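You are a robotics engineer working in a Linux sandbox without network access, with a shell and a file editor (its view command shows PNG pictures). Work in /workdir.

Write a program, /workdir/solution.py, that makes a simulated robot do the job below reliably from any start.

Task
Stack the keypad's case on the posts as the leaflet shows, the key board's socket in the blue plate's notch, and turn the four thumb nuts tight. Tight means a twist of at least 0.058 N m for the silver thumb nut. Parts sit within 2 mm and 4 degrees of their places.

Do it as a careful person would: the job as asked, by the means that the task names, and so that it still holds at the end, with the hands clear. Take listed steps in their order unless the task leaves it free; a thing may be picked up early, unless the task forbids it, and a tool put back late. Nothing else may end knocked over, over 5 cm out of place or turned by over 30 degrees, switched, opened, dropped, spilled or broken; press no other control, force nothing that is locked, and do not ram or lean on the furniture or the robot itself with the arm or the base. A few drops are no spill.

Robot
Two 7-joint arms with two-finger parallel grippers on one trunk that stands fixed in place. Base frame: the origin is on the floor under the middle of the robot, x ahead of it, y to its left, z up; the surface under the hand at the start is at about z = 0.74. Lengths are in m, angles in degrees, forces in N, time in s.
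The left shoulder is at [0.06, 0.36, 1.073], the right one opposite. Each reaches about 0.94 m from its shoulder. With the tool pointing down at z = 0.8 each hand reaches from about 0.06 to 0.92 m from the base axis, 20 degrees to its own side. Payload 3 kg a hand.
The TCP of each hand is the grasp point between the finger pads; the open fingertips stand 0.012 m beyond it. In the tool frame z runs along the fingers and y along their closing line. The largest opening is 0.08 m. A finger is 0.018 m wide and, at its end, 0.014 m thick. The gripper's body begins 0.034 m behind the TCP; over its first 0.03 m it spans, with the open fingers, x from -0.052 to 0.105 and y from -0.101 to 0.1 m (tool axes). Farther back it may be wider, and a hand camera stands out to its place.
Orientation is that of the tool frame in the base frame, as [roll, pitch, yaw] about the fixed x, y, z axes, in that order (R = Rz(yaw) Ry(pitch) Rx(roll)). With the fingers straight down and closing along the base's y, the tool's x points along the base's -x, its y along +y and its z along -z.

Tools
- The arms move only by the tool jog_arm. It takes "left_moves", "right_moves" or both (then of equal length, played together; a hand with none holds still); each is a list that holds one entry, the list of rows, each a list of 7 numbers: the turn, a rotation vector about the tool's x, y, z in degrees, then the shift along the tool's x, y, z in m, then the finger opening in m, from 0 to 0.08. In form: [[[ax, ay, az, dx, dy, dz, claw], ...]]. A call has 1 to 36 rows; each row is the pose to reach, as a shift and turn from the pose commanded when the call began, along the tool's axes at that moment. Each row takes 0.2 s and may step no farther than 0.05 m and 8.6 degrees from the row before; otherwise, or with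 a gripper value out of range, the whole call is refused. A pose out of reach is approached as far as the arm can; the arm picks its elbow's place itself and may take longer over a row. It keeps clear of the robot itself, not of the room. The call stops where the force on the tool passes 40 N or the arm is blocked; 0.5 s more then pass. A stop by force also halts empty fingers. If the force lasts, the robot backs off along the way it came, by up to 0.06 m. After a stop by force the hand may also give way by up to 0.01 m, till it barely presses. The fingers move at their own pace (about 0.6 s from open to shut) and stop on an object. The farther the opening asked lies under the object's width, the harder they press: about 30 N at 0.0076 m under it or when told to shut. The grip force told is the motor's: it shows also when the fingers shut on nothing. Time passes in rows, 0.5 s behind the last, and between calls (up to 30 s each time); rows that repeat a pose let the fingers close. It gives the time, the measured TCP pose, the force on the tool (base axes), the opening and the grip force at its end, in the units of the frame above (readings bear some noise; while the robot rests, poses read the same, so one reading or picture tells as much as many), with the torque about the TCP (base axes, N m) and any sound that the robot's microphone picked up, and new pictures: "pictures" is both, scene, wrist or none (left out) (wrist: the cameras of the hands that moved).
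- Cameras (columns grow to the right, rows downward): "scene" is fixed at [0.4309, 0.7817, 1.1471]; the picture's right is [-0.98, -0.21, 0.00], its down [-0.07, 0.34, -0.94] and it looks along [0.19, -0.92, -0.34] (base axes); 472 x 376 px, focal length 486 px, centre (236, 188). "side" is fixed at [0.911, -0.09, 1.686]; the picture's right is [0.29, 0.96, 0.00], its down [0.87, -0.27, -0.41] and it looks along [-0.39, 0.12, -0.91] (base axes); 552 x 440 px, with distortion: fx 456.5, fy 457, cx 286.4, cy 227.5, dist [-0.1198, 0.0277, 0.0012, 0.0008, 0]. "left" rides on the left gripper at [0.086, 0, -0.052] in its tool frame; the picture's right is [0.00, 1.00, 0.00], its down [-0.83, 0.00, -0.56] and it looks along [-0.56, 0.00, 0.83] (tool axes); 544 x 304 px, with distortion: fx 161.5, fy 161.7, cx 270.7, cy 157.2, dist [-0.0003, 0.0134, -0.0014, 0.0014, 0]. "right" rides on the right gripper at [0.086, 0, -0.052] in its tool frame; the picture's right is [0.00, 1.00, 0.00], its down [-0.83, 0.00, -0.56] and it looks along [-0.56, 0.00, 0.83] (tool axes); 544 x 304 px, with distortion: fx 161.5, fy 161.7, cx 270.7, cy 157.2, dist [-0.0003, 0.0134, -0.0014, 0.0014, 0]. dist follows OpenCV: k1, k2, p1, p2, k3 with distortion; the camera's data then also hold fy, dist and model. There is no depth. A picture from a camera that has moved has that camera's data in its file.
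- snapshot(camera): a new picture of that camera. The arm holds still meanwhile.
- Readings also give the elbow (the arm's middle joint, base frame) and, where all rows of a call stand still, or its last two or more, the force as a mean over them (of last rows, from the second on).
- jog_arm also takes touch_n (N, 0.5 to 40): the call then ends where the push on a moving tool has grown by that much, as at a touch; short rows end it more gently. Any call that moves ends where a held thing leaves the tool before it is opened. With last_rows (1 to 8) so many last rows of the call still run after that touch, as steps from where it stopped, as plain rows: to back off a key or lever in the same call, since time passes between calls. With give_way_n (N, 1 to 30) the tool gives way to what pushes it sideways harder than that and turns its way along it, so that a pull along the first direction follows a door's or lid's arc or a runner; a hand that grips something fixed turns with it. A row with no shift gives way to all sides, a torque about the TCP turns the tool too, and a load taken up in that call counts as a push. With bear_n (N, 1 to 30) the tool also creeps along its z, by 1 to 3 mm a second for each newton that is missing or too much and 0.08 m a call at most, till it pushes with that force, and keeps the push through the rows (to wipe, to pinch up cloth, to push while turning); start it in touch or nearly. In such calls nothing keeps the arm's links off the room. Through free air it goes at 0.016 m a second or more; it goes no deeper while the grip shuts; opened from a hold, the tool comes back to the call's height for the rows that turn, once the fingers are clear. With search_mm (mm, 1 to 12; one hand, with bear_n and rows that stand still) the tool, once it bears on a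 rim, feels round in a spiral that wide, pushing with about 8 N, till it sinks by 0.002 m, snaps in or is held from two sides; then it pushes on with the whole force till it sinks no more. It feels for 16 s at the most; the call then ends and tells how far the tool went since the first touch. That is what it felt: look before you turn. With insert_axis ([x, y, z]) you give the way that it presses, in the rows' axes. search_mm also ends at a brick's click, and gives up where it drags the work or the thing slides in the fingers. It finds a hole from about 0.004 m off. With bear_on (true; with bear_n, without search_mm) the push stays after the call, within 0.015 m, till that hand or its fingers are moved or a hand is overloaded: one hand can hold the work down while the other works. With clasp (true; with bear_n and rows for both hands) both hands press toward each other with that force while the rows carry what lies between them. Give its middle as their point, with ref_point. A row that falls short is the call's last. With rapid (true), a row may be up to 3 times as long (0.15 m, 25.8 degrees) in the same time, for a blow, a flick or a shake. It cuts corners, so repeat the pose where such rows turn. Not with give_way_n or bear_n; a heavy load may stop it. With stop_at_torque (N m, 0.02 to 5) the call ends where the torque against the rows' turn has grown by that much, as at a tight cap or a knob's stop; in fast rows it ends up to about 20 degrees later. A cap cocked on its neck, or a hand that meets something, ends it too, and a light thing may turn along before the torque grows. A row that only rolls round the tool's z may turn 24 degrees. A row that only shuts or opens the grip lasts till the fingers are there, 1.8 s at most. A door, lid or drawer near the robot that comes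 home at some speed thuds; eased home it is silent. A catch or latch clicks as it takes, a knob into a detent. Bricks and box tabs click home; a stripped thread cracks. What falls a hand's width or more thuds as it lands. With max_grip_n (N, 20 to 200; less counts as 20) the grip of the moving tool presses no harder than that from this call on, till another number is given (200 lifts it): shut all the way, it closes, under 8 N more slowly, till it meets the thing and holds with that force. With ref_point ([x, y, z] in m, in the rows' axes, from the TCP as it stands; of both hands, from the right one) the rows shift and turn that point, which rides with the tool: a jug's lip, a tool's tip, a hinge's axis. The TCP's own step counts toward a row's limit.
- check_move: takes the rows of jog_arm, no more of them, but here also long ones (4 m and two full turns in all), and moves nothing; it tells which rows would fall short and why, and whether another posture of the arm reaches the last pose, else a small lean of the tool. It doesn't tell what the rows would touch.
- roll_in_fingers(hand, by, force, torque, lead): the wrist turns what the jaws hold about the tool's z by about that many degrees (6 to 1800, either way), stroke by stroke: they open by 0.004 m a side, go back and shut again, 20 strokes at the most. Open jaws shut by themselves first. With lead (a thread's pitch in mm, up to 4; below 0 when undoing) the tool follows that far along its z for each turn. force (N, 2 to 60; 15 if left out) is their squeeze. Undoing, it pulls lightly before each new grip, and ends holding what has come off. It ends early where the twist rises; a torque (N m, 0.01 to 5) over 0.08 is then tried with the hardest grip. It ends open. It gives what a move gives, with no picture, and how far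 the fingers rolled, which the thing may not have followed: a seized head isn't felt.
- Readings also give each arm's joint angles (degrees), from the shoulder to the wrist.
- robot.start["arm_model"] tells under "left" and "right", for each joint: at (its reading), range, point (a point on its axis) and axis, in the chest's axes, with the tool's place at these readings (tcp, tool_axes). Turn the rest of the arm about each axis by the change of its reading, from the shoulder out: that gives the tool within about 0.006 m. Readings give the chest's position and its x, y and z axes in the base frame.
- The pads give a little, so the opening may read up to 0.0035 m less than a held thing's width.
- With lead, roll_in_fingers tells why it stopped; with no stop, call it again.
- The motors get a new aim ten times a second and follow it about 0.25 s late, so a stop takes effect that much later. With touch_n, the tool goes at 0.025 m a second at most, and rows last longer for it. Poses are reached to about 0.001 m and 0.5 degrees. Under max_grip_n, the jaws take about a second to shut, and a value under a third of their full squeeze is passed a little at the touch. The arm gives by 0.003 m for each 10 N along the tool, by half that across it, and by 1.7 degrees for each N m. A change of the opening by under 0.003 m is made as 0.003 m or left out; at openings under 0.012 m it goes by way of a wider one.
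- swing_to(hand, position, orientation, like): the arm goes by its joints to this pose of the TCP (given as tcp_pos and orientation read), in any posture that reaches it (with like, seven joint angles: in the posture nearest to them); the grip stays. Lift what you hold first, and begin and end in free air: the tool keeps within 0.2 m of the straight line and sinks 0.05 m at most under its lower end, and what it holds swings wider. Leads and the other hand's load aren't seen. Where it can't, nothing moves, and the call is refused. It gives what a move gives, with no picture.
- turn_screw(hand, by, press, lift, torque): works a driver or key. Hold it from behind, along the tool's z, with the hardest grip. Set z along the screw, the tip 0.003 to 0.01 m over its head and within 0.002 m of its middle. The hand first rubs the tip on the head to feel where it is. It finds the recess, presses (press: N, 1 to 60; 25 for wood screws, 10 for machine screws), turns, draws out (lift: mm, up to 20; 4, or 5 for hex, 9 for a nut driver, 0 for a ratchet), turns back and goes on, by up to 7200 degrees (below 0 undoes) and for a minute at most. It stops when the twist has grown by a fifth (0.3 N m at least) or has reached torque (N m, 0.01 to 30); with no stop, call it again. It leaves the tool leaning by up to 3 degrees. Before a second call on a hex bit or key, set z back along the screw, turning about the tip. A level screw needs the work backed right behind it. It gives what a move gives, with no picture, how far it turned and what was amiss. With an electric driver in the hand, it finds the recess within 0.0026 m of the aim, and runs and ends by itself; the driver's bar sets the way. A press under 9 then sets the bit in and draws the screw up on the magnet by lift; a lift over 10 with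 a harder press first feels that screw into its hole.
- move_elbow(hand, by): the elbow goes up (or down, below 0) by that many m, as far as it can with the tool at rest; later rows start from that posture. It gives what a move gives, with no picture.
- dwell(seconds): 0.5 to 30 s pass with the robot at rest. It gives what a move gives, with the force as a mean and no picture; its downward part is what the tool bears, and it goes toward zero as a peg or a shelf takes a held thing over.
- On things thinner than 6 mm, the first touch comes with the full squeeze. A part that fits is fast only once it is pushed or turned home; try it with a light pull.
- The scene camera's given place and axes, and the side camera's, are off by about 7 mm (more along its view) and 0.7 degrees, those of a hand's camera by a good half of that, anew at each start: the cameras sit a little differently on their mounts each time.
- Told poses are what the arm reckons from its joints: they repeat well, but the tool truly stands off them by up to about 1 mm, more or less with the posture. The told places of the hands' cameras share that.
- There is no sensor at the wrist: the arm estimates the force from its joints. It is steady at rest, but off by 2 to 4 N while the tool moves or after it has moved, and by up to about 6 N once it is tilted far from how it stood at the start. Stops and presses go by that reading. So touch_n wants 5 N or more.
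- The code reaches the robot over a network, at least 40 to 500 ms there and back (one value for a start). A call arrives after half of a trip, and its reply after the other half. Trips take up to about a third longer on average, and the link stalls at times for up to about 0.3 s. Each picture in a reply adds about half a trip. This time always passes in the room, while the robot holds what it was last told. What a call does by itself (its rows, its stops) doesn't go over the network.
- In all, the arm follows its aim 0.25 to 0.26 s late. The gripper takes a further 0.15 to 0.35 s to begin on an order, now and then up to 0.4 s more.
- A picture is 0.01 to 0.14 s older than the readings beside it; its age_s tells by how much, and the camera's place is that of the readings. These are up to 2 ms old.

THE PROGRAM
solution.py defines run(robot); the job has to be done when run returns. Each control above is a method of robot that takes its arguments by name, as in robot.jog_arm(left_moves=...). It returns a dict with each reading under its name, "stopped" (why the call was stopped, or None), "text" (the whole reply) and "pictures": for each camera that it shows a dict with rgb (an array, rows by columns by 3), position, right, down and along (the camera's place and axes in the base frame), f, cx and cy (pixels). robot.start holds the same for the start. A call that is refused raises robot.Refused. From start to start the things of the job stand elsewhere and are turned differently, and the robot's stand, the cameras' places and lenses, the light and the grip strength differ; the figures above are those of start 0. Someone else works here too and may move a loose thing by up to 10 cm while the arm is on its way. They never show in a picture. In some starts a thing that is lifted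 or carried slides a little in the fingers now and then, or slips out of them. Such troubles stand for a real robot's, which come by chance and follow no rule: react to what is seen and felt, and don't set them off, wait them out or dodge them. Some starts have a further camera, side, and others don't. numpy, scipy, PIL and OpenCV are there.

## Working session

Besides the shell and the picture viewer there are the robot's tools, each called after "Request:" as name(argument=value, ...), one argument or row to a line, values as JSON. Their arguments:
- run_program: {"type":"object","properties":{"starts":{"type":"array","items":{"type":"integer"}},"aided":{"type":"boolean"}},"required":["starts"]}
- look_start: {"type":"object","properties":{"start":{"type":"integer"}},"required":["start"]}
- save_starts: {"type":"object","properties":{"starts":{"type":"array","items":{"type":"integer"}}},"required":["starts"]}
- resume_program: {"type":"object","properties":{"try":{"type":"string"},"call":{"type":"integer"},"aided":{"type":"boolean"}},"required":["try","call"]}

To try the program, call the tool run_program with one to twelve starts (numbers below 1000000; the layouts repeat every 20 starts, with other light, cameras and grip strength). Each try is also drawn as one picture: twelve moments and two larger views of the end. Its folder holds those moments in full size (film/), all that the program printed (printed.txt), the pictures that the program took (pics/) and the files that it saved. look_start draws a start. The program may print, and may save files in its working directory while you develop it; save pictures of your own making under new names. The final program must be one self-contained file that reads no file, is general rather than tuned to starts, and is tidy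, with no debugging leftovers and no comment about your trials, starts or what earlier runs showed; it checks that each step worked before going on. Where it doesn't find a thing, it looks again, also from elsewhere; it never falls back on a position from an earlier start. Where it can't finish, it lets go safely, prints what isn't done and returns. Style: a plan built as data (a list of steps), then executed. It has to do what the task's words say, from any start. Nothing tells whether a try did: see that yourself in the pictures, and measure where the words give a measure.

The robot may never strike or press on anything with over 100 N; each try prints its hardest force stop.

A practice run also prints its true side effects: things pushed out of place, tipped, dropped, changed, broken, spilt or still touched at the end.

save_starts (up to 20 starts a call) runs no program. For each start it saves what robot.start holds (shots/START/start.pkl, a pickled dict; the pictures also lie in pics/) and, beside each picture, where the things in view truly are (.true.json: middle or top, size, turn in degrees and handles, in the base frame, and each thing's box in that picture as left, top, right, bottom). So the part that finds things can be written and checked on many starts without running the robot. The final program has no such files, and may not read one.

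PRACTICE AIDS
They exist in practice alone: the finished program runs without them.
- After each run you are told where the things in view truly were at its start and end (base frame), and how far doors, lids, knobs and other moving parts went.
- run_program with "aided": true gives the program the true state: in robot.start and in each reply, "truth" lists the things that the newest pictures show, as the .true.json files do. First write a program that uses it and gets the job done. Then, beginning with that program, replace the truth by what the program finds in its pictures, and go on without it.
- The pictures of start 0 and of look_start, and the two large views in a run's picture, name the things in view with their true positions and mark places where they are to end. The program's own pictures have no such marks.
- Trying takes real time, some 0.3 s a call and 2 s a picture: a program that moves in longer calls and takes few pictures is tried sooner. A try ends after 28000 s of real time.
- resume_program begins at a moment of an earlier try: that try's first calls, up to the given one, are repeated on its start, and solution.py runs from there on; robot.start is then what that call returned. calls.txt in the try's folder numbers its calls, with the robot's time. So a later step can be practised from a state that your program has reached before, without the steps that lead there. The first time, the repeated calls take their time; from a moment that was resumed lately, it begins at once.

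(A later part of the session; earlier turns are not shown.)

```bash
cd /workdir; cat src/i_nuts.py src/z_plan.py; cat tmp/build.sh tmp/debug.py tmp/t_lean.py
```

```text
# ---------------------------------------------------------------- the nuts

NUT_HEIGHT = Nut.TOP - Nut.FOOT
THREAD_PITCH = 0.7
TWISTS = (0.095, 0.075)     # N m, both over the 0.058 that counts as tight; the lesser is for fingers that slip


class Job(Stacker):

    def __init__(self, robot):
        super().__init__(robot)
        self.leads = []         # spots at which a loose nut may lie, the likeliest first

    def post(self, number, hand):
        """The frame in which a post leaves the top of the case."""
        x, y = POSTS[number]
        return self.stack[hand] @ shift(x * MM, y * MM, CASE_TOP)

    def measure_case(self):
        for hand in sorted(self.hands, key=lambda hand: np.linalg.norm(hand.shoulder - self.bench.frame[:3, 3])):
            self.seat_case(hand)

    def search_nuts(self):
        """Looks round where a nut was lost, or else all over the kit; tells where loose nuts may lie."""
        if self.hint is None:
            count, least = 24, 0.07
            looks = [(hand, target, yaw, 0.1) for hand, target in self.survey_targets() for yaw in (20, -100)]
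        else:
            count, least, lost = 10, 0.13, np.r_[self.hint[:2], self.bench.frame[2, 3]]
            looks = [(self.nearest_hand(lost), lost, yaw, 0.11) for yaw in (30, -60, -150)]
        self.hint = None
        views = [self.look_at(hand, target, (yaw - 20 * (self.attempt % 3)) * hand.side, 10, distance)
                 for hand, target, yaw, distance in looks]
        return [place for score, place in self.spot_nuts(views, count) if score > least]

    def inspect_nut(self, lead):
        """The pose of the loose nut at a lead, seen closely from all round; None if there is none."""
        bench, hand = self.bench, self.nearest_hand(lead[:3, 3])
        spot = lead[:3, 3] - Nut.resting(angle(lead[:3, 2], UP), 0)[:3, 3]
        bench.forget_nut(spot)
        solids = bench.solids()
        bench.nuts.append(lead)
        ways = [(yaw * hand.side, pitch, 0.05) for yaw, pitch in ((45, 10), (-25, -15), (-95, 10), (-165, -15))]
        views = [self.look_at(hand, spot, *way) for way in ways if bench.viewpoint(hand, spot, *way) is not None]
        bench.forget_nut(spot)
        score, place = nut_near([NutSight(view, solids) for view in views], spot, 14 * MM)
        if score < 0.15 or any(gap(place, nut)[0] < 13 * MM for nut in bench.hung.values()):
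            return None
        bench.nuts.append(place)
        return place

    def next_nut(self):
        """A loose nut: the one last handled, else one seen earlier, else one found by a new search."""
        ruled_out = []
        for _ in range(4):
            known = self.leads or (self.bench.nuts[:] if self.hint is None else [])
            leads, self.leads = known or self.search_nuts(), []
            for lead in [lead for lead in leads if all(gap(lead, other)[0] > 8 * MM for other in ruled_out)][:5]:
                place = self.inspect_nut(lead)
                if place is not None:
                    return place
                ruled_out.append(lead)
        raise Trouble("no loose thumb nut is to be seen")

    def fetch_nut(self, number):
        """Picks up a nut, collar down; one that lies otherwise is first turned over on the board, step by step."""
        def to_post(grip, hand):
            over = self.post(number, hand) @ shift(z=2 * MM - Nut.FOOT)
            return [(abs(yaw + 90) / 60, over @ turn("z", yaw * hand.side - yaw_and_lean(grip.pinch)[0])) for yaw in (-90, -30, -150)]

        for _ in range(6):
            place = self.next_nut()
            spots, hands, direct = self.bench.bare_spots(place), [self.nearest_hand(place[:3, 3])], None
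            if angle(place[:3, 2], UP) < 20:
                direct = choose_grip(self.bench, hands, nut_grips(place, range(-16, 17, 8), 0.25), place, to_post, place, self.luck)
            grip = direct or choose_grip(self.bench, self.hands, nut_grips(place, range(-32, 49, 8), 0.02), place,
                                         lambda grip, hand: righting_goals(grip, hand, spots, place), place, self.luck)
            if not grip:
                raise Trouble("there is no clear grip on the thumb nut")
            self.travel(grip.hand, grip.before(place, 0.03), grip.wide)
            self.bench.forget_nut(place[:3, 3])
            self.hint = place[:3, 3]
            self.pick(Nut, grip, place)
            grip.hand.go(raised(grip.hand.aim, 0.014), 0.007)
            if direct:
                return grip
            self.put_down(grip)
            self.leads = [raised(grip.goal, -1 * MM)]
            self.bench.nuts.append(self.leads[0])
        raise Trouble("the thumb nut does not come to stand on its collar")

    def hang_nut(self, number, grip):
        """Lowers the nut, feeling round for the post if need be, until the thread takes it. It is let go there, for
        lifting it again would lift the case."""
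        hand = grip.hand
        tip = at_height(grip.goal, self.stack[hand][2, 3] + POST_TOP - Nut.FOOT)
        self.carry(hand, raised(tip, 0.014))
        hand.go(raised(tip, 3 * MM) @ inverse(hand.held), 6 * MM)
        if hand.feel(raised(tip, -7 * MM) @ inverse(hand.held), 6, 1.5 * MM) > 5 * MM:
            hand.jog([hand.aim] * 4, bear_n=6, search_mm=3, insert_axis=(-hand.aim[2, :3]).tolist())
        self.hint = tip[:3, 3]
        self.release(hand, grip.wide, 0.015)

    def sees_nut(self, number, hand):
        """Looks whether a nut stands upright on a post, and keeps a note of it."""
        bench, post = self.bench, self.post(number, hand)
        places = [post @ shift(z=height * MM - Nut.FOOT) for height in (4, 2, 0)]
        bench.hung[number] = places[0]
        views = [self.look_at(hand, post[:3, 3] + NUT_HEIGHT * UP, yaw * hand.side, 0, 0.05) for yaw in (-20, -110)]
        del bench.hung[number]
        sights = [NutSight(view, [(bench.places[KEY_BOARD], b) for b in KEYS] + bench.hung_solids()) for view in views]
        if max(rate_nut(sights, place, 4 * MM, 0.5 * MM)[0] for place in places) > 0.25:
            bench.forget_nut(post[:3, 3])
            bench.hung[number], self.hint = places[0], None
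        return number in bench.hung

    def nut_gap(self, number, hand):
        """By touch, how far the nut on a post stands off the case."""
        post = self.post(number, hand)
        height = self.touch(hand, post[:3, 3] + (NUT_HEIGHT + 2 * MM) * UP) - post[2, 3] - NUT_HEIGHT
        if not -3.5 * MM < height < 4.5 * MM:
            raise Trouble("the thumb nut is not felt where it belongs")
        return height

    def turn_nut(self, number, hand, height):
        """Turns the nut until it takes the twist twice running; the hand is centred anew for each spell. Gripping can
        rock the nut back a little, so it ends with a plain turn forward."""
        pinch = tool_pose(self.post(number, hand)[:3, 3] + (NUT_HEIGHT + 12 * MM - 4.5 * MM) * UP, -90 * hand.side)
        self.travel(hand, raised(pinch, height + 0.02), 0.026)
        if not hand.sink(raised(pinch, height)):
            raise Trouble("the fingers met something on their way down round the thumb nut")
        stops = 0
        for _ in range(7):
            reply = self.robot.roll_in_fingers(hand=hand.name, by=720, force=25, torque=TWISTS[self.attempt > 3], lead=THREAD_PITCH)
            stopped = hand.read(reply)
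            hand.aim, hand.claw = hand.tool, 0.026
            stops = stops + 1 if stopped and "torque asked" in stopped else 0
            if stopped and not stops:
                break
            height = max(0.0, height - reply["fingers rolled"] / 360 * THREAD_PITCH * MM)
            hand.go(tool_pose(raised(pinch, height)[:3, 3], yaw_and_lean(hand.tool)[0]))
            if stops == 2:
                hand.go(raised(pinch, height))
                hand.grip(2 * Nut.RADIUS - 8 * MM)
                hand.jog([hand.aim @ turn("z", degrees) for degrees in range(2, 26, 2)], stop_at_torque=0.25)
                return self.release(hand, 0.026, 0.015)
        raise Trouble(f"the thumb nut does not come tight: {stopped or 'it turns on and on'}")

    def fasten(self, number):
        """Puts a nut on a post unless one is there, turns it tight and feels that it has come down on the case."""
        hand = self.nearest_hand(self.post(number, self.hands[0])[:3, 3])
        if self.attempt:
            self.measure_case()
        if not (self.attempt and self.sees_nut(number, hand)):
            self.hang_nut(number, self.fetch_nut(number))
            if not self.sees_nut(number, hand):
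                raise Trouble("the thumb nut has not stayed on its post")
        self.turn_nut(number, hand, self.nut_gap(number, hand))
        if self.nut_gap(number, hand) > 0.5 * MM:
            raise Trouble("the thumb nut has not come down on the case")


PLAN = ([("find the kit", Job.find_kit),
         ("get the left hand ready", Job.prepare, 0),
         ("get the right hand ready", Job.prepare, 1),
         ("survey the parts", Job.survey)]
        + [(f"stack the {part.name}", Job.stack_part, part) for part in LAYERS if part is not BRASS]
        + [("measure where the case stands", Job.measure_case)]
        + [(f"put on nut {number + 1} and turn it tight", Job.fasten, number) for number in range(len(POSTS))]
        + [("check that the case sits in its nest", Job.measure_case),
           ("take the hands clear", Job.clear_hands)])
ATTEMPTS = 7


def run(robot):
    job = Job(robot)
    for number, (title, action, *arguments) in enumerate(PLAN):
        for job.attempt in range(ATTEMPTS):
            try:
                action(job, *arguments)
                break
            except Exception as trouble:    # whatever it is, the hands have to let go safely
                print(f"Trouble, trying to {title}: {trouble}")
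                job.recover()
        else:
            print("Not done:", "; ".join(step[0] for step in PLAN[number:]))
            return
    print("Done: the case is stacked and its four nuts are tight.")
#!/bin/bash
cd /workdir
cat src/*.py > solution.py
if [ "$1" != final ]; then cat tmp/debug.py "$@" >> solution.py; fi
python3 -c "import ast;ast.parse(open('solution.py').read())" && wc -l solution.py


# ---- development only
import pickle as _pk, time as _time, sys as _sys
np.set_printoptions(suppress=True, precision=2, linewidth=200)
_S = dict(n=0, truth={}, clock=0, nuts=[])
def _note(reply):
    _S['clock'] = reply.get('clock', _S['clock'])
    if reply.get('truth'):
        for t in reply['truth']: _S['truth'][t['name']] = t
        _S['nuts'] = [t for t in reply['truth'] if 'nut' in t['name']]
def log(*a): print(f"[{_S['clock']:.0f}s cpu{_time.process_time():.0f} v{_S['n']}]", *a)
def _look(self):
    o = self.robot.snapshot(camera=self.name); _note(o)
    _S['n'] += 1
    p = dict(o['pictures'][self.name]); p['rgb'] = cv2.imencode('.png', p['rgb'])[1]
    _pk.dump(dict(pic=p, tool=self.tool, truth=o.get('truth'), w=self.width, hand=self.name, mount=self.mount, held=self.held if self.load else None,
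                  load=self.load and self.load.name, who=[_sys._getframe(i).f_code.co_name for i in (1, 2)]), open(f"v{_S['n']:03d}.pkl", 'wb'))
    return View(o['pictures'][self.name], self)
Hand.look = _look
_read = Hand.read
def _read2(self, reply):
    _note(reply); self.force = np.array(reply[self.name + "_contact_force"]); self.q = reply[self.name + "_joint angles"]
    if reply["stopped"] and "as was asked" not in reply["stopped"]: log('  stopped:', reply['stopped'][:330])
    return _read(self, reply)
Hand.read = _read2
_TN = {'purple plate':'purple case plate','blue plate':'blue case plate','teal plate':'teal case plate','green plate':'green case plate','yellow plate':'yellow case plate',
       'orange plate':'orange case plate','red plate':'red case plate','foam pad':'grey foam pad','key board':'white key board','brass plate':'brass bottom plate'}
def _pp(T): return 'None' if T is None else f"{T[:3,3]*1000} yaw {heading(T[:3,0]):.1f} tilt {angle(T[:3,2],UP):.1f}"
def _tt(part):
    t = _S['truth'].get(_TN.get(part.name))
    return f"true {np.array(t['centre'])*1000} {t['yaw']+90} {t.get('tilt')}" if t else ''
def _wrap(owner, name, show):
    old = getattr(owner, name) if not isinstance(owner, dict) else owner[name]
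    def new(*a, **k):
        r = old(*a, **k); s = show(r, *a)
        if s: log(name, s)
        return r
    if isinstance(owner, dict): owner[name] = new
    else: setattr(owner, name, new)
_wrap(Stacker, 'recognise', lambda r, s, part, *a: f"{part.name} {_pp(r)} {_tt(part)}")
_wrap(Worker, 'touch', lambda r, s, h, p, *a: f"{h.name} {r*1000:.1f} expected {p[2]*1000:.1f}")
_wrap(Stacker, 'see_load', lambda r, s, h, *a: f"held {h.held[:3,3]*1000} {rotation_vector(h.held)} -> {_pp(h.tool@h.held)} {_tt(h.load)}")
_wrap(Worker, 'pick', lambda r, s, t, g, p: f"{t.name} {g.hand.name} width {g.hand.width*1000:.1f} at {_pp(p)} pinch {g.pinch[:3,3]*1000} yaw {wrap(yaw_and_lean(g.hand.tool)[0]):.0f} lean {yaw_and_lean(g.hand.tool)[1][:2].round()} goal {_pp(g.goal)}")
_wrap(Hand, 'feel', lambda r, s, *a: f"short {r*1000:.1f} z {s.tool[2,3]*1000:.1f} F {s.force}" if r > 0.0012 and s.claw > 0 else '')
_wrap(globals(), 'calibrate', lambda r, h, *a: f"{h.name} {(inverse(CAMERA_MOUNT)@h.mount)[:3,3]*1000} {rotation_vector(inverse(CAMERA_MOUNT)@h.mount)}")
_wrap(globals(), 'mark_evidence', lambda r, *a: f"{r:.1f}")
_wrap(globals(), 'fit', lambda r, sh, *a: f"{sh.name} {_pp(r.place)} sup {r.support:.2f} n {r.shown}" if _sys._getframe(2).f_code.co_name in ('prepare', 'fetch', 'see_load') else '')
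def _nt(P):
    if P is None or not _S['nuts']: return ''
    t = min(_S['nuts'], key=lambda t: np.linalg.norm(t['centre'] - P[:3, 3]))
    return f"true t{t['tilt']} err {(apply(P, (0, 0, -.0022)) - t['centre'])*1000}"
_wrap(globals(), 'nut_near', lambda r, *a: f"{r[0]:.2f} {r[1][:3,3]*1000} tilt {angle(r[1][:3,2],UP):.0f} az {heading(r[1][:3,2]):.0f} {_nt(r[1])}" if _sys._getframe(2).f_code.co_name == 'inspect_nut' else '')
_wrap(Stacker, 'spot_nuts', lambda r, *a: ' | '.join(f"{s:.2f} {P[:3,3].round(3)*1000} t{angle(P[:3,2],UP):.0f}" for s, P in r[:6]))
_wrap(Job, 'nut_gap', lambda r, *a: f"{r*1000:.1f}")
_wrap(Job, 'sees_nut', lambda r, *a: str(r))
_wrap(globals(), 'rate_nut', lambda r, *a: f"{r[0]:.2f} {r[1][:3,3]*1000} {_nt(r[1])}" if _sys._getframe(3).f_code.co_name == 'sees_nut' else '')
_wrap(Stacker, 'seat_case', lambda r, s, h: f"{h.name} stack {_pp(s.stack[h])} nest {_pp(s.nest[h])} {_tt(BRASS)}")
_wrap(Hand, 'swing_back', lambda r, s: f"{s.name} {s.q}")
_wrap(Stacker, 'settle', lambda r, s, h, part, *a: f"{part.name} {r} stack {_pp(s.stack[h])} {_tt(part)}")
_wrap(Job, 'hang_nut', lambda r, *a: 'hung')
_run = run
def run(robot):
    import builtins
    out = open('log.txt', 'w'); real = builtins.print
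    def both(*a, **k):
        real(*a, file=out, flush=True)
        if str(a[0]).startswith('Trouble'):
            import traceback; e = _sys.exc_info()[1]
            if not isinstance(e, Trouble): traceback.print_exc(file=out)
        if not str(a[0]).startswith('['): real(*[str(x)[:150] for x in a])
    globals()['print'] = both
    roll = robot.roll_in_fingers
    def roll2(**k):
        r = roll(**k); _note(r); h = k['hand']
        log('roll', k['by'], r.get('fingers rolled'), r.get('strokes'), r['stopped'], np.array(r[h + '_tcp_pos']) * 1000, r[h + '_contact_force'], r[h + '_torque'], 'q7', r[h + '_joint angles'][6])
        return r
    class R:
        def __getattr__(s, n): return roll2 if n == 'roll_in_fingers' else elbow2 if n == 'move_elbow' else getattr(robot, n)
    def elbow2(**k):
        r = robot.move_elbow(**k); h = k['hand']; log('elbow', h, r[h + '_joint angles'], r[h + '_elbow'], r['stopped']); return r
    _run(R())

# ---- development only: drops plates so that they come to lean
_rng = np.random.default_rng(); _dropped = set()
_lower = Stacker.lower_onto_posts
def _lower2(self, grip):
    hand, part = grip.hand, grip.hand.load
    if part in PLATES and part not in _dropped and _rng.random() < 0.6:
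        _dropped.add(part)
        seat = facing(self.seat(part, hand), grip.goal)
        if part in (PURPLE, BLUE):
            k = self.bench.places[KEY_BOARD]
            goal = moved(seat, k[:3, 3] + [_rng.uniform(-.04, .01), _rng.uniform(-.04, .04), 0])
        else:
            goal = seat @ shift(_rng.choice([-1, 1]) * _rng.uniform(0.028, 0.052), _rng.uniform(-0.05, 0.05)) @ turn('z', _rng.uniform(-10, 10))
        goal = at_height(goal, 0.798)
        if hand.strain(goal @ inverse(hand.held)) < 4.5 and self.bench.leaflet_gap(goal @ inverse(hand.held)) > -0.02:
            self.carry(hand, goal)
            claw = hand.claw
            log('DROP', part.name, _pp(hand.tool @ hand.held))
            hand.grip(hand.width + 0.008); hand.grip(claw)
            raise Trouble(f"drop")
    return _lower(self, grip)
Stacker.lower_onto_posts = _lower2
del PLAN[14:]
```

```bash
cd /workdir; cat tmp/bar_t.py; cat tmp/rec_t.py; cat tmp/ed.py; cat tmp/load.py; grep -v "\] fit \| roll \|elbow" runs/042_start153/log.txt | cut -c1-200 | tail -50
```

```text
from rec_t import *
import os
run=os.path.dirname(glob.glob('/workdir/runs/039_start128/**/v031.pkl',recursive=True)[0])
J,t=job_at(run,31,PURPLE); views=[runview(f'{run}/v{i:03d}.pkl') for i in (30,31)]
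P=J.recognise(PURPLE,views); print(P[:3,3],angle(P[:3,2],UP)); J.bench.places[PURPLE]=P
t0=time.time(); g=J.plan_grip(PURPLE,P,J.hands[:1]); print(time.time()-t0, g.cost, g.pinch[:3,3]*1000, yaw_and_lean(P@g.pinch), g.goal[:3,3], g.way)
from load import *
import glob,time,sys,re
TN={'purple plate':'purple case plate','blue plate':'blue case plate','teal plate':'teal case plate','green plate':'green case plate','yellow plate':'yellow case plate',
       'orange plate':'orange case plate','red plate':'red case plate','foam pad':'grey foam pad','key board':'white key board','brass plate':'brass bottom plate'}
class R: start=ld('/workdir/shots/5/start.pkl')
def job_at(run,n,part):
    J=Job(R); T={}
    for k in range(1,n+1):
        for t in ld(f'{run}/v{k:03d}.pkl')['truth'] or []: T[t['name']]=t
    b=T['brass bottom plate']['centre']; J.bench=Bench(pose([b[0],b[1],0.7503]))
    for P in LAYERS:
        if P is part or TN[P.name] not in T: continue
        t=T[TN[P.name]]; c=np.array(t['centre'],float)
        c[2]-= 0.0095 if P is KEY_BOARD else P.thickness/2
        J.bench.places[P]=pose(c)@turn('z',t['yaw']+90)
    J.bench.places[BRASS]=J.bench.frame
    for h in J.hands: J.stack[h]=J.bench.frame
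    return J,T[TN[part.name]]
def cases():
    out=[]
    for run in sorted(glob.glob('/workdir/runs/021_start*')):
        dropped=None;cnt=0
        for l in open(run+'/log.txt'):
            m=re.search(r'DROP (\w+ \w+)',l)
            if m: dropped=m.group(1);cnt=0
            m=re.match(r'\[.* v(\d+)\] recognise (\w+ \w+)',l)
            if m and m.group(2)==dropped and cnt<2: out.append((run,int(m.group(1)),[P for P in LAYERS if P.name==dropped][0])); cnt+=1
    return out
if __name__=='__main__':
    k,K=int(sys.argv[1]),int(sys.argv[2])
    extra=[('/workdir/runs/021_start72',n,FOAM) for n in (40,42,45,47,51,53)]
    for run,n,part in (cases()+extra)[k::K]:
        J,t=job_at(run,n,part); views=[runview(f'{run}/v{i:03d}.pkl') for i in (n-1,n)]
        t0=time.time(); P=J.recognise(part,views); 
        f=fit(part,P,views,J.hiders(part),reaches=(2,)) if P is not None else None
        print(run[-2:],n,views[0].d['who'][1],part.name,'true',np.array(t['centre'])*1000,t['yaw']+90,t['tilt'],'|', 'None' if P is None else f"err {(P[:2,3]-t['centre'][:2])*1000} tilt {angle(P[:3,2],UP):.0f} sup {f.support:.2f} whole {f.whole:.2f}",f"{time.time()-t0:.0f}s",flush=True)
def edit(p, *pairs):
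    p='/workdir/'+p
    s=open(p).read()
    for a,b in pairs:
        assert s.count(a)==1, (p,a,s.count(a))
        s=s.replace(a,b)
    open(p,'w').write(s)
def between_(p,a,b,new):
    p='/workdir/'+p
    s=open(p).read(); i=s.index(a); j=s.index(b,i) if b else len(s)
    open(p,'w').write(s[:i]+new+s[j:])
import sys,glob,pickle; sys.path.insert(0,'/workdir/tmp')
import numpy as np
np.set_printoptions(suppress=True,precision=2,linewidth=200)
def source(upto='z'):
    return ''.join(open(f).read() for f in sorted(glob.glob('/workdir/src/*.py')) if f.split('/')[-1][0]<=upto)
exec(compile(source(),'/workdir/tmp/all_.py','exec'))
open('/workdir/tmp/all_.py','w').write(source())
from m import ld,mont
class FakeHand:
    def __init__(s,name): s.name=name; s.mount=CAMERA_MOUNT; s.side=1 if name=='left' else -1
def loadview(f,hands):
    d=ld(f); h=hands[d['hand']]; h.tool=d['tool']; h.width=d['w']; v=View(d['pic'],h); v.truth=d.get('truth'); v.file=f
    return v
def calibrated(d):
    M=ld('/workdir/tmp/mounts.pkl'); hands={n:FakeHand(n) for n in('left','right')}
    for n in hands: hands[n].mount=M[d.rstrip('/')[-2:],n]
    return hands
def orthoimg(v,frame,hx=40,hy=65,res=0.2,grid=10):
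    xs=hx-np.arange(int(2*hx/res))*res; ys=hy-np.arange(int(2*hy/res))*res
    X,Y=np.meshgrid(xs,ys,indexing='ij'); u=v.project(apply(frame,np.stack([X,Y,0*X],-1)*MM)).astype(np.float32)
    im=cv2.remap(v.rgb[...,::-1],u[...,0],u[...,1],cv2.INTER_CUBIC)
    if grid:
        for x in range(-hx//grid*grid,hx+1,grid):
            for y in range(-hy//grid*grid,hy+1,grid):
                cv2.circle(im,(int((hy-y)/res),int((hx-x)/res)),1 if x or y else 3,(255,0,255),-1)
    return im
def truthpose(T,name,z=None):
    t=[t for t in T if t['name'].startswith(name)][0]; c=np.array(t['centre'],float)
    if z is not None: c[2]=z
    return pose(c)@turn('z',t['yaw']+90)
def grid(ims,cols,out='/workdir/tmp/a.png'):
    ims=list(ims)
    while len(ims)%cols: ims.append(np.zeros_like(ims[0]))
    cv2.imwrite(out,np.vstack([np.hstack(ims[i:i+cols]) for i in range(0,len(ims),cols)]))
def runview(f,hands=None):
    d=ld(f); h=FakeHand(d['hand']) if hands is None else hands[d['hand']]
    if hands is None: h.mount=d['mount']
    h.tool=d['tool']; h.width=d['w']; p=dict(d['pic']); p['rgb']=cv2.imdecode(p['rgb'],1)
    v=View(p,h); v.truth=d.get('truth'); v.file=f; v.d=d
    return v
def show(run,ns,cols=3,sc=1.2,out='/workdir/tmp/a.png'):
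    ims=[]
    for n in ns:
        v=runview(f'{run}/v{n:03d}.pkl'); im=cv2.resize(np.ascontiguousarray(v.rgb[::-1,::-1,::-1]),None,fx=sc,fy=sc,interpolation=cv2.INTER_CUBIC)
        cv2.putText(im,f"{n} {v.hand.name} {v.d['who']}",(4,16),0,.5,(0,255,0)); ims.append(im)
    grid(ims,cols,out)
def overlay(v,items,sc=2.0):
    """items: (shape, pose, bgr)"""
    im=cv2.resize(np.ascontiguousarray(v.rgb[...,::-1]),None,fx=sc,fy=sc,interpolation=cv2.INTER_CUBIC)
    for sh,T,c in items:
        pts=sh if isinstance(sh,np.ndarray) else sh.outline(apply(inverse(T),v.camera[:3,3]))[0][:,0]
        for u in v.project(apply(T,pts)): cv2.circle(im,tuple(np.round((u+.5)*sc-.5).astype(int).tolist()),1,c,-1)
    return np.ascontiguousarray(im[::-1,::-1])
[578s cpu431 v58] mark_evidence 3.5
[585s cpu432 v59] pick blue plate left width 52.9 at [617.59 181.42 757.06] yaw -179.8 tilt 0.5 pinch [  0. -18.   9.] yaw -90 lean [ 0. -0.] goal [617.43 181.39 758.5 ] yaw -179.9 tilt 0.0
Trouble, trying to stack the blue plate: the blue plate does not come to lie in its place
[603s cpu435 v61] recognise blue plate [617.88 180.77 757.31] yaw -179.9 tilt 0.5 true [618. 181. 758.] 180.0 0
[603s cpu435 v61] mark_evidence 3.7
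[611s cpu436 v62] pick blue plate left width 52.9 at [617.9  180.81 757.24] yaw -179.9 tilt 0.5 pinch [  0. -18.   9.] yaw -90 lean [-0. -0.] goal [617.43 181.39 758.5 ] yaw -179.9 tilt 0.0
[628s cpu439 v64] recognise blue plate [617.24 180.91 757.15] yaw -179.9 tilt 0.5 true [617. 181. 758.] 180.0 0
[628s cpu439 v64] mark_evidence 3.5
[636s cpu440 v65] pick blue plate left width 52.9 at [617.21 180.97 757.32] yaw -179.8 tilt 0.4 pinch [ 0. 18.  9.] yaw -90 lean [ 0. -0.] goal [617.43 181.39 758.5 ] yaw -179.9 tilt 0.0
[652s cpu443 v67] recognise blue plate [617.66 181.1  757.51] yaw -179.7 tilt 0.4 true [618. 181. 758.] 180.0 0
[652s cpu443 v67] mark_evidence 3.5
[661s cpu445 v68] pick blue plate left width 52.9 at [617.71 181.11 757.48] yaw -179.7 tilt 0.4 pinch [ 0. 18.  9.] yaw -90 lean [-0. -0.] goal [617.43 181.39 758.5 ] yaw -179.9 tilt 0.0
Trouble, trying to stack the blue plate: the blue plate does not come to lie in its place
[679s cpu447 v70] recognise blue plate [617.56 182.08 757.27] yaw -179.7 tilt 0.4 true [617. 182. 758.] 180.0 0
[679s cpu447 v70] mark_evidence 3.5
[687s cpu449 v71] pick blue plate left width 52.9 at [617.6  182.13 757.19] yaw -179.8 tilt 0.4 pinch [  0.  -18.   10.5] yaw -90 lean [ 0. -0.] goal [617.43 181.39 758.5 ] yaw -179.9 tilt 0.0
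[689s cpu449 v71]   stopped: stopped in row 2 (left hand): the held thing left the tool; the commanded pose is now the measured one
Trouble, trying to stack the blue plate: the left hand did not arrive: stopped in row 2 (left hand): the held thing left the tool; the commanded pose is now the measured one
[701s cpu449 v73] recognise blue plate [617.71 182.23 757.93] yaw 0.2 tilt 0.3 true [618. 182. 758.] 180.0 0
[709s cpu451 v75] recognise blue plate [617.7  182.11 757.28] yaw 0.2 tilt 0.5 true [618. 182. 758.] 180.0 0
[709s cpu451 v75] mark_evidence -3.6
[716s cpu452 v76] pick blue plate left width 52.9 at [617.75 182.2  757.24] yaw -179.9 tilt 0.5 pinch [  0. -18.   9.] yaw -90 lean [-0. -1.] goal [617.43 181.39 758.5 ] yaw -179.9 tilt 0.0
[732s cpu454 v78] recognise blue plate [616.64 181.39 757.46] yaw -180.0 tilt 0.6 true [616. 181. 758.] 180.0 0
[732s cpu454 v78] mark_evidence 3.4
[740s cpu455 v79] pick blue plate left width 52.9 at [616.72 181.44 757.42] yaw -180.0 tilt 0.5 pinch [ 0. 18.  9.] yaw -90 lean [ 0. -1.] goal [617.43 181.39 758.5 ] yaw -179.9 tilt 0.0
[757s cpu458 v81] recognise blue plate [617.73 181.48 757.41] yaw -180.0 tilt 0.5 true [618. 181. 758.] 180.0 0
[757s cpu458 v81] mark_evidence 3.6
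[764s cpu459 v82] pick blue plate left width 52.9 at [617.81 181.5  757.36] yaw -180.0 tilt 0.5 pinch [ 0. 27.  9.] yaw -90 lean [ 0. -1.] goal [617.43 181.39 758.5 ] yaw -179.9 tilt 0.0
Trouble, trying to stack the blue plate: the blue plate does not come to lie in its place
[782s cpu461 v84] recognise blue plate [616.88 181.45 757.41] yaw -179.4 tilt 0.5 true [617. 181. 758.] 180.0 0
[782s cpu461 v84] mark_evidence 3.4
[790s cpu463 v85] pick blue plate left width 52.9 at [616.97 181.5  757.31] yaw -179.4 tilt 0.5 pinch [  0.  -18.   10.5] yaw -89 lean [-0. -1.] goal [617.43 181.39 758.5 ] yaw -179.9 tilt 0.0
[806s cpu465 v87] recognise blue plate [617.87 181.44 757.33] yaw -179.7 tilt 0.7 true [618. 181. 758.] 180.0 0
[806s cpu465 v87] mark_evidence 3.6
[814s cpu467 v88] pick blue plate left width 52.9 at [617.88 181.54 757.31] yaw -179.7 tilt 0.7 pinch [ 0. 18.  9.] yaw -90 lean [ 0. -0.] goal [617.43 181.39 758.5 ] yaw -179.9 tilt 0.0
[831s cpu469 v90] recognise blue plate [617.51 181.66 757.36] yaw -179.7 tilt 0.4 true [617. 182. 758.] 180.0 0
[831s cpu469 v90] mark_evidence 3.6
[838s cpu471 v91] pick blue plate left width 52.9 at [617.5  181.66 757.45] yaw -179.7 tilt 0.4 pinch [ 0.  18.  10.5] yaw -90 lean [ 0. -0.] goal [617.43 181.39 758.5 ] yaw -179.9 tilt 0.0
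Trouble, trying to stack the blue plate: the blue plate does not come to lie in its place
[856s cpu473 v93] recognise blue plate [617.55 181.36 757.49] yaw -179.6 tilt 0.3 true [617. 181. 758.] 180.0 0
[856s cpu473 v93] mark_evidence 3.3
[864s cpu475 v94] pick blue plate left width 53.2 at [617.59 181.41 757.38] yaw -179.7 tilt 0.3 pinch [ 0.   18.    8.88] yaw -90 lean [-8. -0.] goal [617.43 181.39 758.5 ] yaw -179.9 tilt 0.0
[881s cpu477 v96] recognise blue plate [617.53 181.71 757.23] yaw -179.6 tilt 0.5 true [617. 182. 758.] 180.0 0
[881s cpu477 v96] mark_evidence 3.5
[888s cpu479 v97] pick blue plate left width 53.2 at [617.55 181.75 757.27] yaw -179.6 tilt 0.4 pinch [  0.   -27.     8.88] yaw -90 lean [ 8. -1.] goal [617.43 181.39 758.5 ] yaw -179.9 tilt 0.0
[906s cpu481 v99] recognise blue plate [617.29 181.5  757.31] yaw 179.9 tilt 0.6 true [617. 182. 758.] 180.0 0
[906s cpu481 v99] mark_evidence 3.4
[913s cpu483 v100] pick blue plate left width 52.9 at [617.28 181.59 757.32] yaw 179.9 tilt 0.5 pinch [ 0. 18.  9.] yaw -90 lean [-0. -1.] goal [617.43 181.39 758.5 ] yaw -179.9 tilt 0.0
Trouble, trying to stack the blue plate: the blue plate does not come to lie in its place
Not done: stack the blue plate; stack the key board; stack the teal plate; stack the green plate; stack the yellow plate; stack the orange plate; stack the red plate; measure where the case stands
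```

```bash
cd /workdir; cat src/b_vision.py src/c_parts.py
```

```text
# ---------------------------------------------------------------- boxes

def box(x, y, z):
    """A box from its three ranges in mm, as (middle, half sizes) in m."""
    low, high = np.array([x, y, z], float).T * MM
    return (low + high) / 2, abs(high - low) / 2


def finger_boxes(opening):
    half = opening / 2 / MM
    return [box(x, (side * half, side * (half + thick)), z) for side in (1, -1)
            for x, thick, z in (((-9, 9), 14, (-6, 12)), ((-10, 10), 21, (-14, -6)), ((-11, 11), 27, (-46, -14)))]


HAND_BOXES = [box((-24, 24), (-101, 101), (-100, -40)), box((-52, 0), (-25, 25), (-100, -45)),
              box((72, 100), (-14, 14), (-70, -36)), box((0, 105), (-14, 14), (-100, -58))]


def box_distance(points, boxes):
    """The distance of each point from the nearest box; below zero inside one."""
    beyond = np.array([abs(points - middle) - half for middle, half in boxes])
    return (np.linalg.norm(np.maximum(beyond, 0), axis=2) + np.minimum(beyond.max(axis=2), 0)).min(axis=0)


def within(frame, half, points):
    """Which points lie over the rectangle with these half sizes round the frame's origin."""
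    return np.all(abs(apply(inverse(frame), points)[..., :2]) < half[:2], axis=-1)


def box_points(middle, half, spacing=4 * MM):
    """Points spread over a box's faces."""
    grid = np.stack(np.meshgrid(*[np.linspace(-1, 1, int(2 * h / spacing) + 2) for h in half]), -1).reshape(-1, 3)
    return middle + half * grid[abs(grid).max(axis=1) == 1]


def box_hides(eye, points, middle, half):
    """Which points lie behind the box, seen from the eye."""
    sight = points - eye + 1e-12
    crossings = np.array([(middle + side * half - eye) / sight for side in (1, -1)])
    enters, leaves = crossings.min(axis=0).max(axis=1), crossings.max(axis=0).min(axis=1)
    return (enters < leaves) & (enters < 1) & (leaves > 0)


# ---------------------------------------------------------------- pictures

CAMERA_MOUNT = shift(0.086, 0, -0.052) @ turn("y", -34.2) @ turn("z", 90)


class View:
    """One picture of a hand's camera, with the hand as it stood."""

    def __init__(self, picture, hand):
        self.hand = hand
        axes = np.column_stack([picture[axis] for axis in ("right", "down", "along")])
        told = pose(picture["position"], Rotation.from_matrix(axes).as_matrix())
        self.tool = between(hand.tool, told @ inverse(CAMERA_MOUNT), 0.5)
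        self.own_solids = [(self.tool, (middle, half + 1.5 * MM)) for middle, half in finger_boxes(hand.width) + HAND_BOXES[:1]]
        self.focal = np.array([picture["f"], picture.get("fy", picture["f"])])
        self.centre = np.array([picture["cx"], picture["cy"]])
        self.lens = np.array(picture.get("dist", np.zeros(5)), float)
        self.rgb = np.ascontiguousarray(picture["rgb"])
        self.size = np.array(self.rgb.shape[1::-1])

    @property
    def camera(self):
        return self.tool @ self.hand.mount

    def pixels(self, local):
        """Where points, given in the camera's frame, lie in the picture."""
        x, y = (np.clip(local[..., i] / np.maximum(local[..., 2], 1e-4), -3, 3) for i in (0, 1))
        k1, k2, p1, p2, k3 = self.lens
        r2 = x * x + y * y
        gain = 1 + r2 * (k1 + r2 * (k2 + r2 * k3))
        bent = [x * gain + 2 * p1 * x * y + p2 * (r2 + 2 * x * x), y * gain + p1 * (r2 + 2 * y * y) + 2 * p2 * x * y]
        return np.stack(bent, -1) * self.focal + self.centre

    def project(self, points):
        return self.pixels(apply(inverse(self.camera), points))

    def shows(self, points, solids=()):
        """Which points lie in the picture and are hidden neither by the hand nor by the given (pose, box) pairs."""
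        pixels = self.project(points)
        shown = np.all((pixels > 4) & (pixels < self.size - 5), axis=1)
        eye = self.camera[:3, 3]
        for frame, solid in self.own_solids + list(solids):
            back = inverse(frame)
            shown &= ~box_hides(apply(back, eye), apply(back, points), *solid)
        return shown

    def uncovered(self, solids):
        """An image that is 1 where neither the hand nor any of the (pose, box) pairs is seen, and 0 elsewhere."""
        image = np.ones(self.rgb.shape[:2], np.float32)
        image[[0, -1]] = image[:, [0, -1]] = 0
        for frame, (middle, half) in self.own_solids + list(solids):
            local = apply(inverse(self.camera) @ frame, box_points(middle, half + 0.7 * MM, spacing=0.02))
            local = local[local[:, 2] > 0.3 * np.linalg.norm(local, axis=1)]
            if len(local):
                cv2.fillConvexPoly(image, cv2.convexHull(np.round(self.pixels(local)).astype(np.int32)), 0)
        return image

    def colours(self):
        return self.rgb.astype(np.float32)


def sample(image, pixels):
    """The image's values at pixel places of any array shape."""
    flat = pixels.reshape(-1, pixels.shape[-2], 2).astype(np.float32)
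    values = cv2.remap(image, flat, None, cv2.INTER_LINEAR, borderMode=cv2.BORDER_REPLICATE)
    return values.reshape(pixels.shape[:-1] + image.shape[2:])


def tint(view, hue, tolerance):
    """How strongly each pixel has a hue, in grey levels."""
    hsv = cv2.cvtColor(view.colours(), cv2.COLOR_RGB2HSV)
    return hsv[..., 1] * hsv[..., 2] * np.exp(-0.5 * (wrap(hsv[..., 0] - hue) / tolerance) ** 4)


def whiteness(view):
    return view.colours().min(axis=2)


# ---------------------------------------------------------------- fitting outlines to pictures

def polygon(corners, height, spacing=2.5, trim=1.5):
    """Edge samples (place, direction, outward normal) of a polygon given anticlockwise in mm; clockwise makes a hole."""
    samples = []
    for a, b in zip(corners, np.roll(corners, -1, axis=0)):
        length, (dx, dy) = np.linalg.norm(b - a), unit(b - a)
        for t in np.linspace(trim, length - trim, max(2, int((length - 2 * trim) / spacing) + 1)):
            samples.append([np.r_[a + t * np.array([dx, dy]), height] * MM, (dx, dy, 0), (dy, -dx, 0)])
    return np.array(samples)


def rectangle(width, length):
    return np.array([[1, 1], [-1, 1], [-1, -1], [1, -1]]) * [width / 2, length / 2]


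def circle(x, y, height, radius, count, side=1):
    """Edge samples of a disc, or with side -1 of a hole."""
    turns = np.arange(count) * 2 * np.pi / count
    out = np.column_stack([np.cos(turns), np.sin(turns), 0 * turns])
    return np.stack([(out * radius + [x, y, height]) * MM, np.cross(UP, out), side * out], axis=1)


class Sighting:
    """A shape in a view: finds the shape's edges in the picture near where a pose puts them. Where a side face shows,
    the light decides whether its upper or its lower edge stands out, so an edge may lie anywhere on that face."""

    def __init__(self, shape, view, solids=()):
        self.shape, self.view, self.solids = shape, view, list(solids)
        self.image = shape.paint(view)

    def mark(self, local, reach):
        view, place = self.view, self.view.camera @ local
        eye = inverse(local)[:3, 3]
        edges, faces = self.shape.outline(eye)
        shown = view.shows(apply(place, edges[:, 0]), self.solids + [(place, b) for b in self.shape.blocks]) & (unit(eye)[2] > 0.15)
        edges, half_down = edges[shown], faces[shown, None] * -UP / 2
        self.points, self.sides, self.found = edges[:, 0] + half_down, edges[:, 2], np.zeros(len(edges), bool)
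        self.marks, self.normals, self.slack = np.zeros((len(edges), 2)), np.zeros((len(edges), 2)), np.zeros(len(edges))
        if not len(edges):
            return
        pixels, ahead, outside, lower = (view.pixels(apply(local, self.points + step))
                                         for step in (0, edges[:, 1] * 0.1 * MM, edges[:, 2] * 0.1 * MM, half_down))
        along = unit(ahead - pixels)
        normals = along[:, ::-1] * [1, -1]
        self.normals = normals * np.sign(np.sum(normals * (outside - pixels), axis=1, keepdims=True))
        self.slack = abs(np.sum((lower - pixels) * normals, axis=1))
        span = reach + min(np.ceil(self.slack.max()), 6) + 1.5
        offsets = np.arange(-span, span + 0.1, 0.5)
        lines = pixels[:, None] + self.normals[:, None] * offsets[:, None]
        profile = np.mean([sample(self.image, lines + along[:, None] * side) for side in (-1, 0, 1)], axis=0)
        fall = profile[:, :-4] - profile[:, 4:]
        offsets, rows = offsets[3:-3], np.arange(len(edges))
        beyond = np.maximum(abs(offsets) - self.slack[:, None], 0) / reach
        peaks = np.where((fall[:, 1:-1] >= fall[:, :-2]) & (fall[:, 1:-1] > fall[:, 2:]) & (beyond <= 1), fall[:, 1:-1], 0)
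        best = np.argmax(peaks * np.exp(-0.7 * beyond ** 2), axis=1)
        before, at, after = (fall[rows, best + i] for i in range(3))
        found = offsets[best] + np.clip(0.25 * (before - after) / np.minimum(before - 2 * at + after, -1e-6), -0.25, 0.25)
        self.marks = pixels + self.normals * found[:, None]
        self.found = peaks[rows, best] > max(self.shape.faintest, 0.2 * np.percentile(peaks[rows, best], 75))

    def misses(self, local, glow):
        """How far, in pixels, each found edge lies outside the outline."""
        outside = np.sum((self.marks - self.view.pixels(apply(local, self.points))) * self.normals, axis=1) - glow
        return (outside - 0.85 * np.clip(outside, -self.slack, self.slack))[self.found]


def align(sightings, arrange, spread, reaches):
    """Robust least squares on the edges. arrange(numbers) gives each sighting's shape in its camera's frame; the
    numbers start at zero and are expected within spread. One more number is the glow that makes bright faces look too
    large. Tells the numbers, the share of the outline that is borne out both across and along, and how much shows."""
    spread = np.r_[spread, 0.3]
    numbers = np.zeros(len(spread))

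    def residuals(trial):
        values = trial * spread
        return np.concatenate([s.misses(local, values[-1]) for s, local in zip(sightings, arrange(values[:-1]))])

    for reach in reaches:
        for sighting, local in zip(sightings, arrange((numbers * spread)[:-1])):
            sighting.mark(local, reach)
        errors = residuals(numbers)
        slopes = np.column_stack([(residuals(numbers + step) - errors) / 0.01 for step in np.eye(len(numbers)) * 0.01])
        change, scale = np.zeros(len(numbers)), max(0.5, reach / 4)
        for _ in range(4):
            weights = 1 / (1 + ((errors + slopes @ change) / scale) ** 2) / (2 * scale) ** 2
            normal = slopes.T @ (slopes * weights[:, None]) + np.eye(len(numbers))
            change = -np.linalg.solve(normal, slopes.T @ (weights * errors) + numbers)
        numbers = numbers + change
    sides = np.concatenate([s.sides[:, :2] for s in sightings]) ** 2
    agreed = sides[np.concatenate([s.found for s in sightings])][abs(residuals(numbers)) < 0.8]
    return (numbers * spread)[:-1], np.sqrt(np.prod(agreed.sum(axis=0) / (sides.sum(axis=0) + 0.1))), len(sides)


# ---------------------------------------------------------------- the kit's flat parts (sizes in mm)

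POSTS = [(20, 49), (20, -49), (-20, 49), (-20, -49)]
POST_TOP = 35 * MM
RAIL_TOP = 7 * MM
BOARD_THICKNESS = 10 * MM


class Flat:
    """A flat part. Its frame lies in the middle of its underside, x across it and y along it; stacked, x points back.
    paint turns a view into an image that is bright on the part. mark is the x of a dark spot that tells its two ways
    round apart. blocks are boxes that stand on it, and bar is the width of a plate's end beside its window."""

    faintest = 7

    def __init__(self, name, size, paint, edges=(), blocks=(), mark=None, bar=None, rim=True):
        self.name, self.size, self.paint = name, np.array(size) * MM, paint
        self.blocks, self.mark, self.bar = list(blocks), mark, bar
        width, length, self.thickness = size[0], size[1], size[2] * MM
        self.edges = np.concatenate([polygon(rectangle(width, length), size[2], trim=width / 10)] * rim + list(edges))
        self.boxes = [box((-width / 2, width / 2), (-length / 2, length / 2), (0, size[2]))] + self.blocks

    def outline(self, eye):
        """The top face's edges, and the height of the side face that shows under each."""
        return self.edges, self.thickness * (np.sum((eye - self.edges[:, 0]) * self.edges[:, 2], axis=1) > 0)


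def plate(colour, hue, window, notch=False):
    holes = [circle(x, y, 3, 2.3, 6, -1) for x, y in POSTS]
    part = Flat(colour + " plate", (54, 112, 3), lambda view: tint(view, *hue),
                [polygon(rectangle(*window)[::-1], 3)] + holes, mark=21 if notch else None, bar=(112 - window[1]) / 2 * MM)
    if notch:
        part.edges = part.edges[(part.edges[:, 0, 0] < 0) | (abs(part.edges[:, 0, 1]) > 9 * MM)]
    return part


def nest_bars():
    edges = np.concatenate([polygon(rectangle(66, 98), 4), polygon(rectangle(40, 124), 4)])
    return edges[(abs(edges[:, 0, 0]) > 32.9 * MM) | (abs(edges[:, 0, 1]) > 61.9 * MM)]


NEST = Flat("nest", (66, 124, 4), lambda view: tint(view, 38, 22), [nest_bars()], rim=False)
BRASS = Flat("brass plate", (54, 112, 6), None, blocks=[box((x - 2, x + 2), (y - 2, y + 2), (6, 35)) for x, y in POSTS])
PURPLE = plate("purple", (278, 25), (29, 75))
FOAM = Flat("foam pad", (27, 73, 3), whiteness)
BLUE = plate("blue", (222, 20), (29, 75), notch=True)
KEYS = [box((-6.8, 6.8), (-25.8, 25.8), (1.6, 12)), box((-9, 9), (-28, 28), (12, 24))]
KEY_BOARD = Flat("key board", (54, 112, 1.6), whiteness,
                 [circle(x, y, 1.6, 3.6, 10, -1) for x, y in POSTS] + [polygon(rectangle(14, 52)[::-1], 1.6)], KEYS, mark=19)
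TEAL = plate("teal", (175, 20), (20.5, 58))
GREEN = plate("green", (120, 22), (20.5, 58))
YELLOW = plate("yellow", (55, 11), (20.5, 58))
ORANGE = plate("orange", (28, 11), (20.5, 58))
RED = plate("red", (2, 14), (20.5, 58))
PLATES = [PURPLE, BLUE, TEAL, GREEN, YELLOW, ORANGE, RED]


class Found:
    """A fitted pose. support is the share of the shown outline on which the pictures have an edge, shown the number of
    points on it, and whole the share of the outline that the best view shows."""

    def __init__(self, place, support, shown, whole):
        self.place, self.support, self.shown, self.whole = place, support, shown, whole
        self.good = shown >= 30 and support >= 0.6
        self.merit = support * shown / (shown + 30)


def fit(shape, guess, views, solids=(), play=(8, 8, 8, 10, 10, 10), reaches=(10, 6, 4, 2, 2)):
    """Fits a shape near a guess; play says how far it may be off, in mm along and degrees about its own axes."""
    sightings = [Sighting(shape, view, solids) for view in views]
    guesses = [inverse(view.camera) @ guess for view in views]
    spread = np.r_[np.array(play[:3]) * MM, np.radians(play[3:])]
    numbers, support, shown = align(sightings, lambda six: [local @ twist(six) for local in guesses], spread, reaches)
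    return Found(guess @ twist(numbers), support, shown, max(len(sighting.points) for sighting in sightings) / len(shape.edges))


class Overhead:
    """A level grid of points round a middle, onto which pictures are laid."""

    def __init__(self, middle, reach, step):
        self.step = step
        xs, ys = (middle[i] + np.arange(-reach[i], reach[i], step) for i in (0, 1))
        self.points = np.stack(np.meshgrid(xs, ys, middle[2:3], indexing="ij"), -1)[:, :, 0]

    def lay(self, view, image, solids=()):
        """The image on the grid, and where the view shows the grid clear of the hand and the solids."""
        pixels = view.project(self.points)
        return sample(image, pixels), sample(view.uncovered(solids), pixels) > 0.99

    def peaks(self, score, apart, count):
        tops = np.argwhere((score == cv2.dilate(score, np.ones((int(2 * apart / self.step) | 1,) * 2))) & (score > 0))
        return sorted(map(tuple, tops), key=lambda cell: -score[cell])[:count]


def likely_places(shape, view, grid, allowed, count=2):
    """Level poses, best first, at which the view has edges along all four sides of the shape."""
    image, shown = grid.lay(view, shape.paint(view))
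    shown = cv2.erode(shown.astype(np.float32), np.ones((5, 5)))
    slopes = np.array(np.gradient(cv2.GaussianBlur(image, (0, 0), 1))) * shown
    radius = int(np.linalg.norm(shape.size[:2]) / 2 / grid.step) + 2
    yaws, scores = np.arange(-90, 90, 7.5), []
    for yaw in yaws:
        corners = rectangle(*shape.size[:2]) @ turn("z", yaw)[:2, :2].T / grid.step + radius
        score = 1.0
        for a, b in zip(corners, np.roll(corners, -1, axis=0)):
            fall = np.maximum(np.tensordot(unit(b - a)[::-1] * [-1, 1], slopes, 1), 0).astype(np.float32)
            side = cv2.line(np.zeros((2 * radius + 1,) * 2, np.float32), *(np.round(p[::-1]).astype(int) for p in (a, b)), 1)
            score = score * (cv2.filter2D(fall / (fall + 12), -1, side / side.sum()) + 0.08)
        scores.append(score)
    best = np.max(scores, axis=0) * allowed(grid.points)
    return [(best[cell], pose(grid.points[cell] - shape.thickness * UP) @ turn("z", yaws[np.argmax([s[cell] for s in scores])]))
            for cell in grid.peaks(best.astype(np.float32), 25 * MM, count)]


def mark_evidence(shape, place, views, solids=()):
    """Above zero where the part's mark is seen as the pose has it, below zero where the part is turned half round."""
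    evidence = 0.0
    solids = list(solids) + [(place, block) for block in shape.blocks]
    for view in views:
        image = shape.paint(view)
        for side in (1, -1):
            spots = [[(side * shape.mark + dx, y + dy, shape.thickness / MM) for dx in (-1, 0, 1) for dy in (-1, 0, 1)]
                     for y in (0, -14, 14)]
            points = apply(place, np.array(spots) * MM)
            shown = view.shows(points.reshape(-1, 3), solids).reshape(3, -1).all(axis=1)
            if shown[0] and shown[1:].any():
                levels = sample(image, view.project(points)).mean(axis=1)
                evidence += side * np.clip((0.78 - levels[0] / (levels[1:][shown[1:]].mean() + 1)) / 0.2, -1, 1)
    return evidence


def blotchiness(place, views, solids):
    """How far the face of a pad in this pose is from being grey and even, in the worst of the views."""
    points = apply(place, np.array(list(product(np.linspace(-10, 10, 5), np.linspace(-32, 32, 13), [3]))) * MM)
    worst = 0.0
    for view in views:
        colours = sample(view.colours(), view.project(points)[None])[0][view.shows(points, solids)] + 8
        if len(colours) > 20:
            steps = abs(np.diff(np.log(colours.mean(axis=1))))
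            worst = max(worst, np.percentile(steps, 80), np.percentile(1 - colours.min(axis=1) / colours.max(axis=1), 80) / 2)
    return worst


def fit_any(shape, guesses, views, solids=(), possible=lambda found: True, **options):
    """The best possible fit from several guesses, which are tried until one is plainly right."""
    best = Found(None, 0.0, 0, 0.0)
    for guess in guesses:
        found = fit(shape, guess, views, solids, **options)
        if 0.35 < found.support < 0.8:
            found = fit(shape, found.place, views, solids, reaches=(6, 4, 2, 2), **options)
        if found.merit > best.merit and possible(found):
            best = found
        if best.good and best.support > 0.8:
            break
    return best


def search_views(shape, views, grid, allowed, solids, possible):
    """Looks for a part anywhere in the views, lying level, raised or leaning."""
    likely = [(score, place, view) for view in views for score, place in likely_places(shape, view, grid, allowed)]
    likely = [entry for entry in sorted(likely, key=lambda entry: -entry[0])[:4] if entry[0] > 0.2 ** 4]
    guesses = [place for _, place, _ in likely]
    for _, place, view in likely[:3]:
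        sight = view.camera[:3, 3] - place[:3, 3]
        for height, lean in ((0, 12), (12, 0), (12, 25), (26, 0)):
            middle = moved(place, place[:3, 3] + sight / sight[2] * height * MM)
            guesses += [middle @ turn(axis, side * lean) for axis in "yx" for side in (1, -1)] if lean else [middle]
    return fit_any(shape, guesses, views, solids, possible)


def calibrate(hand, views, places):
    """Finds the camera's true place on the hand from views all round plates that lie level at a known height."""
    pairs = [(Sighting(part, view), index) for index, part in enumerate(places) for view in views]

    def arrange(numbers):
        from_tool = inverse(CAMERA_MOUNT @ twist(numbers[:6]))
        lying = [place @ twist([x, y, 0, 0, 0, yaw]) for place, (x, y, yaw) in zip(places.values(), numbers[6:].reshape(-1, 3))]
        return [from_tool @ inverse(sighting.view.tool) @ lying[index] for sighting, index in pairs]

    spread = [4 * MM] * 3 + [0.01] * 3 + [6 * MM, 6 * MM, 0.05] * len(places)
    numbers, support, shown = align([sighting for sighting, _ in pairs], arrange, spread, (14, 10, 6, 4, 3, 2, 2))
    if support < 0.72 or shown < 500:
        raise Trouble(f"the {hand.name} camera's pictures of the plates do not agree")
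    hand.mount = CAMERA_MOUNT @ twist(numbers[:6])
```

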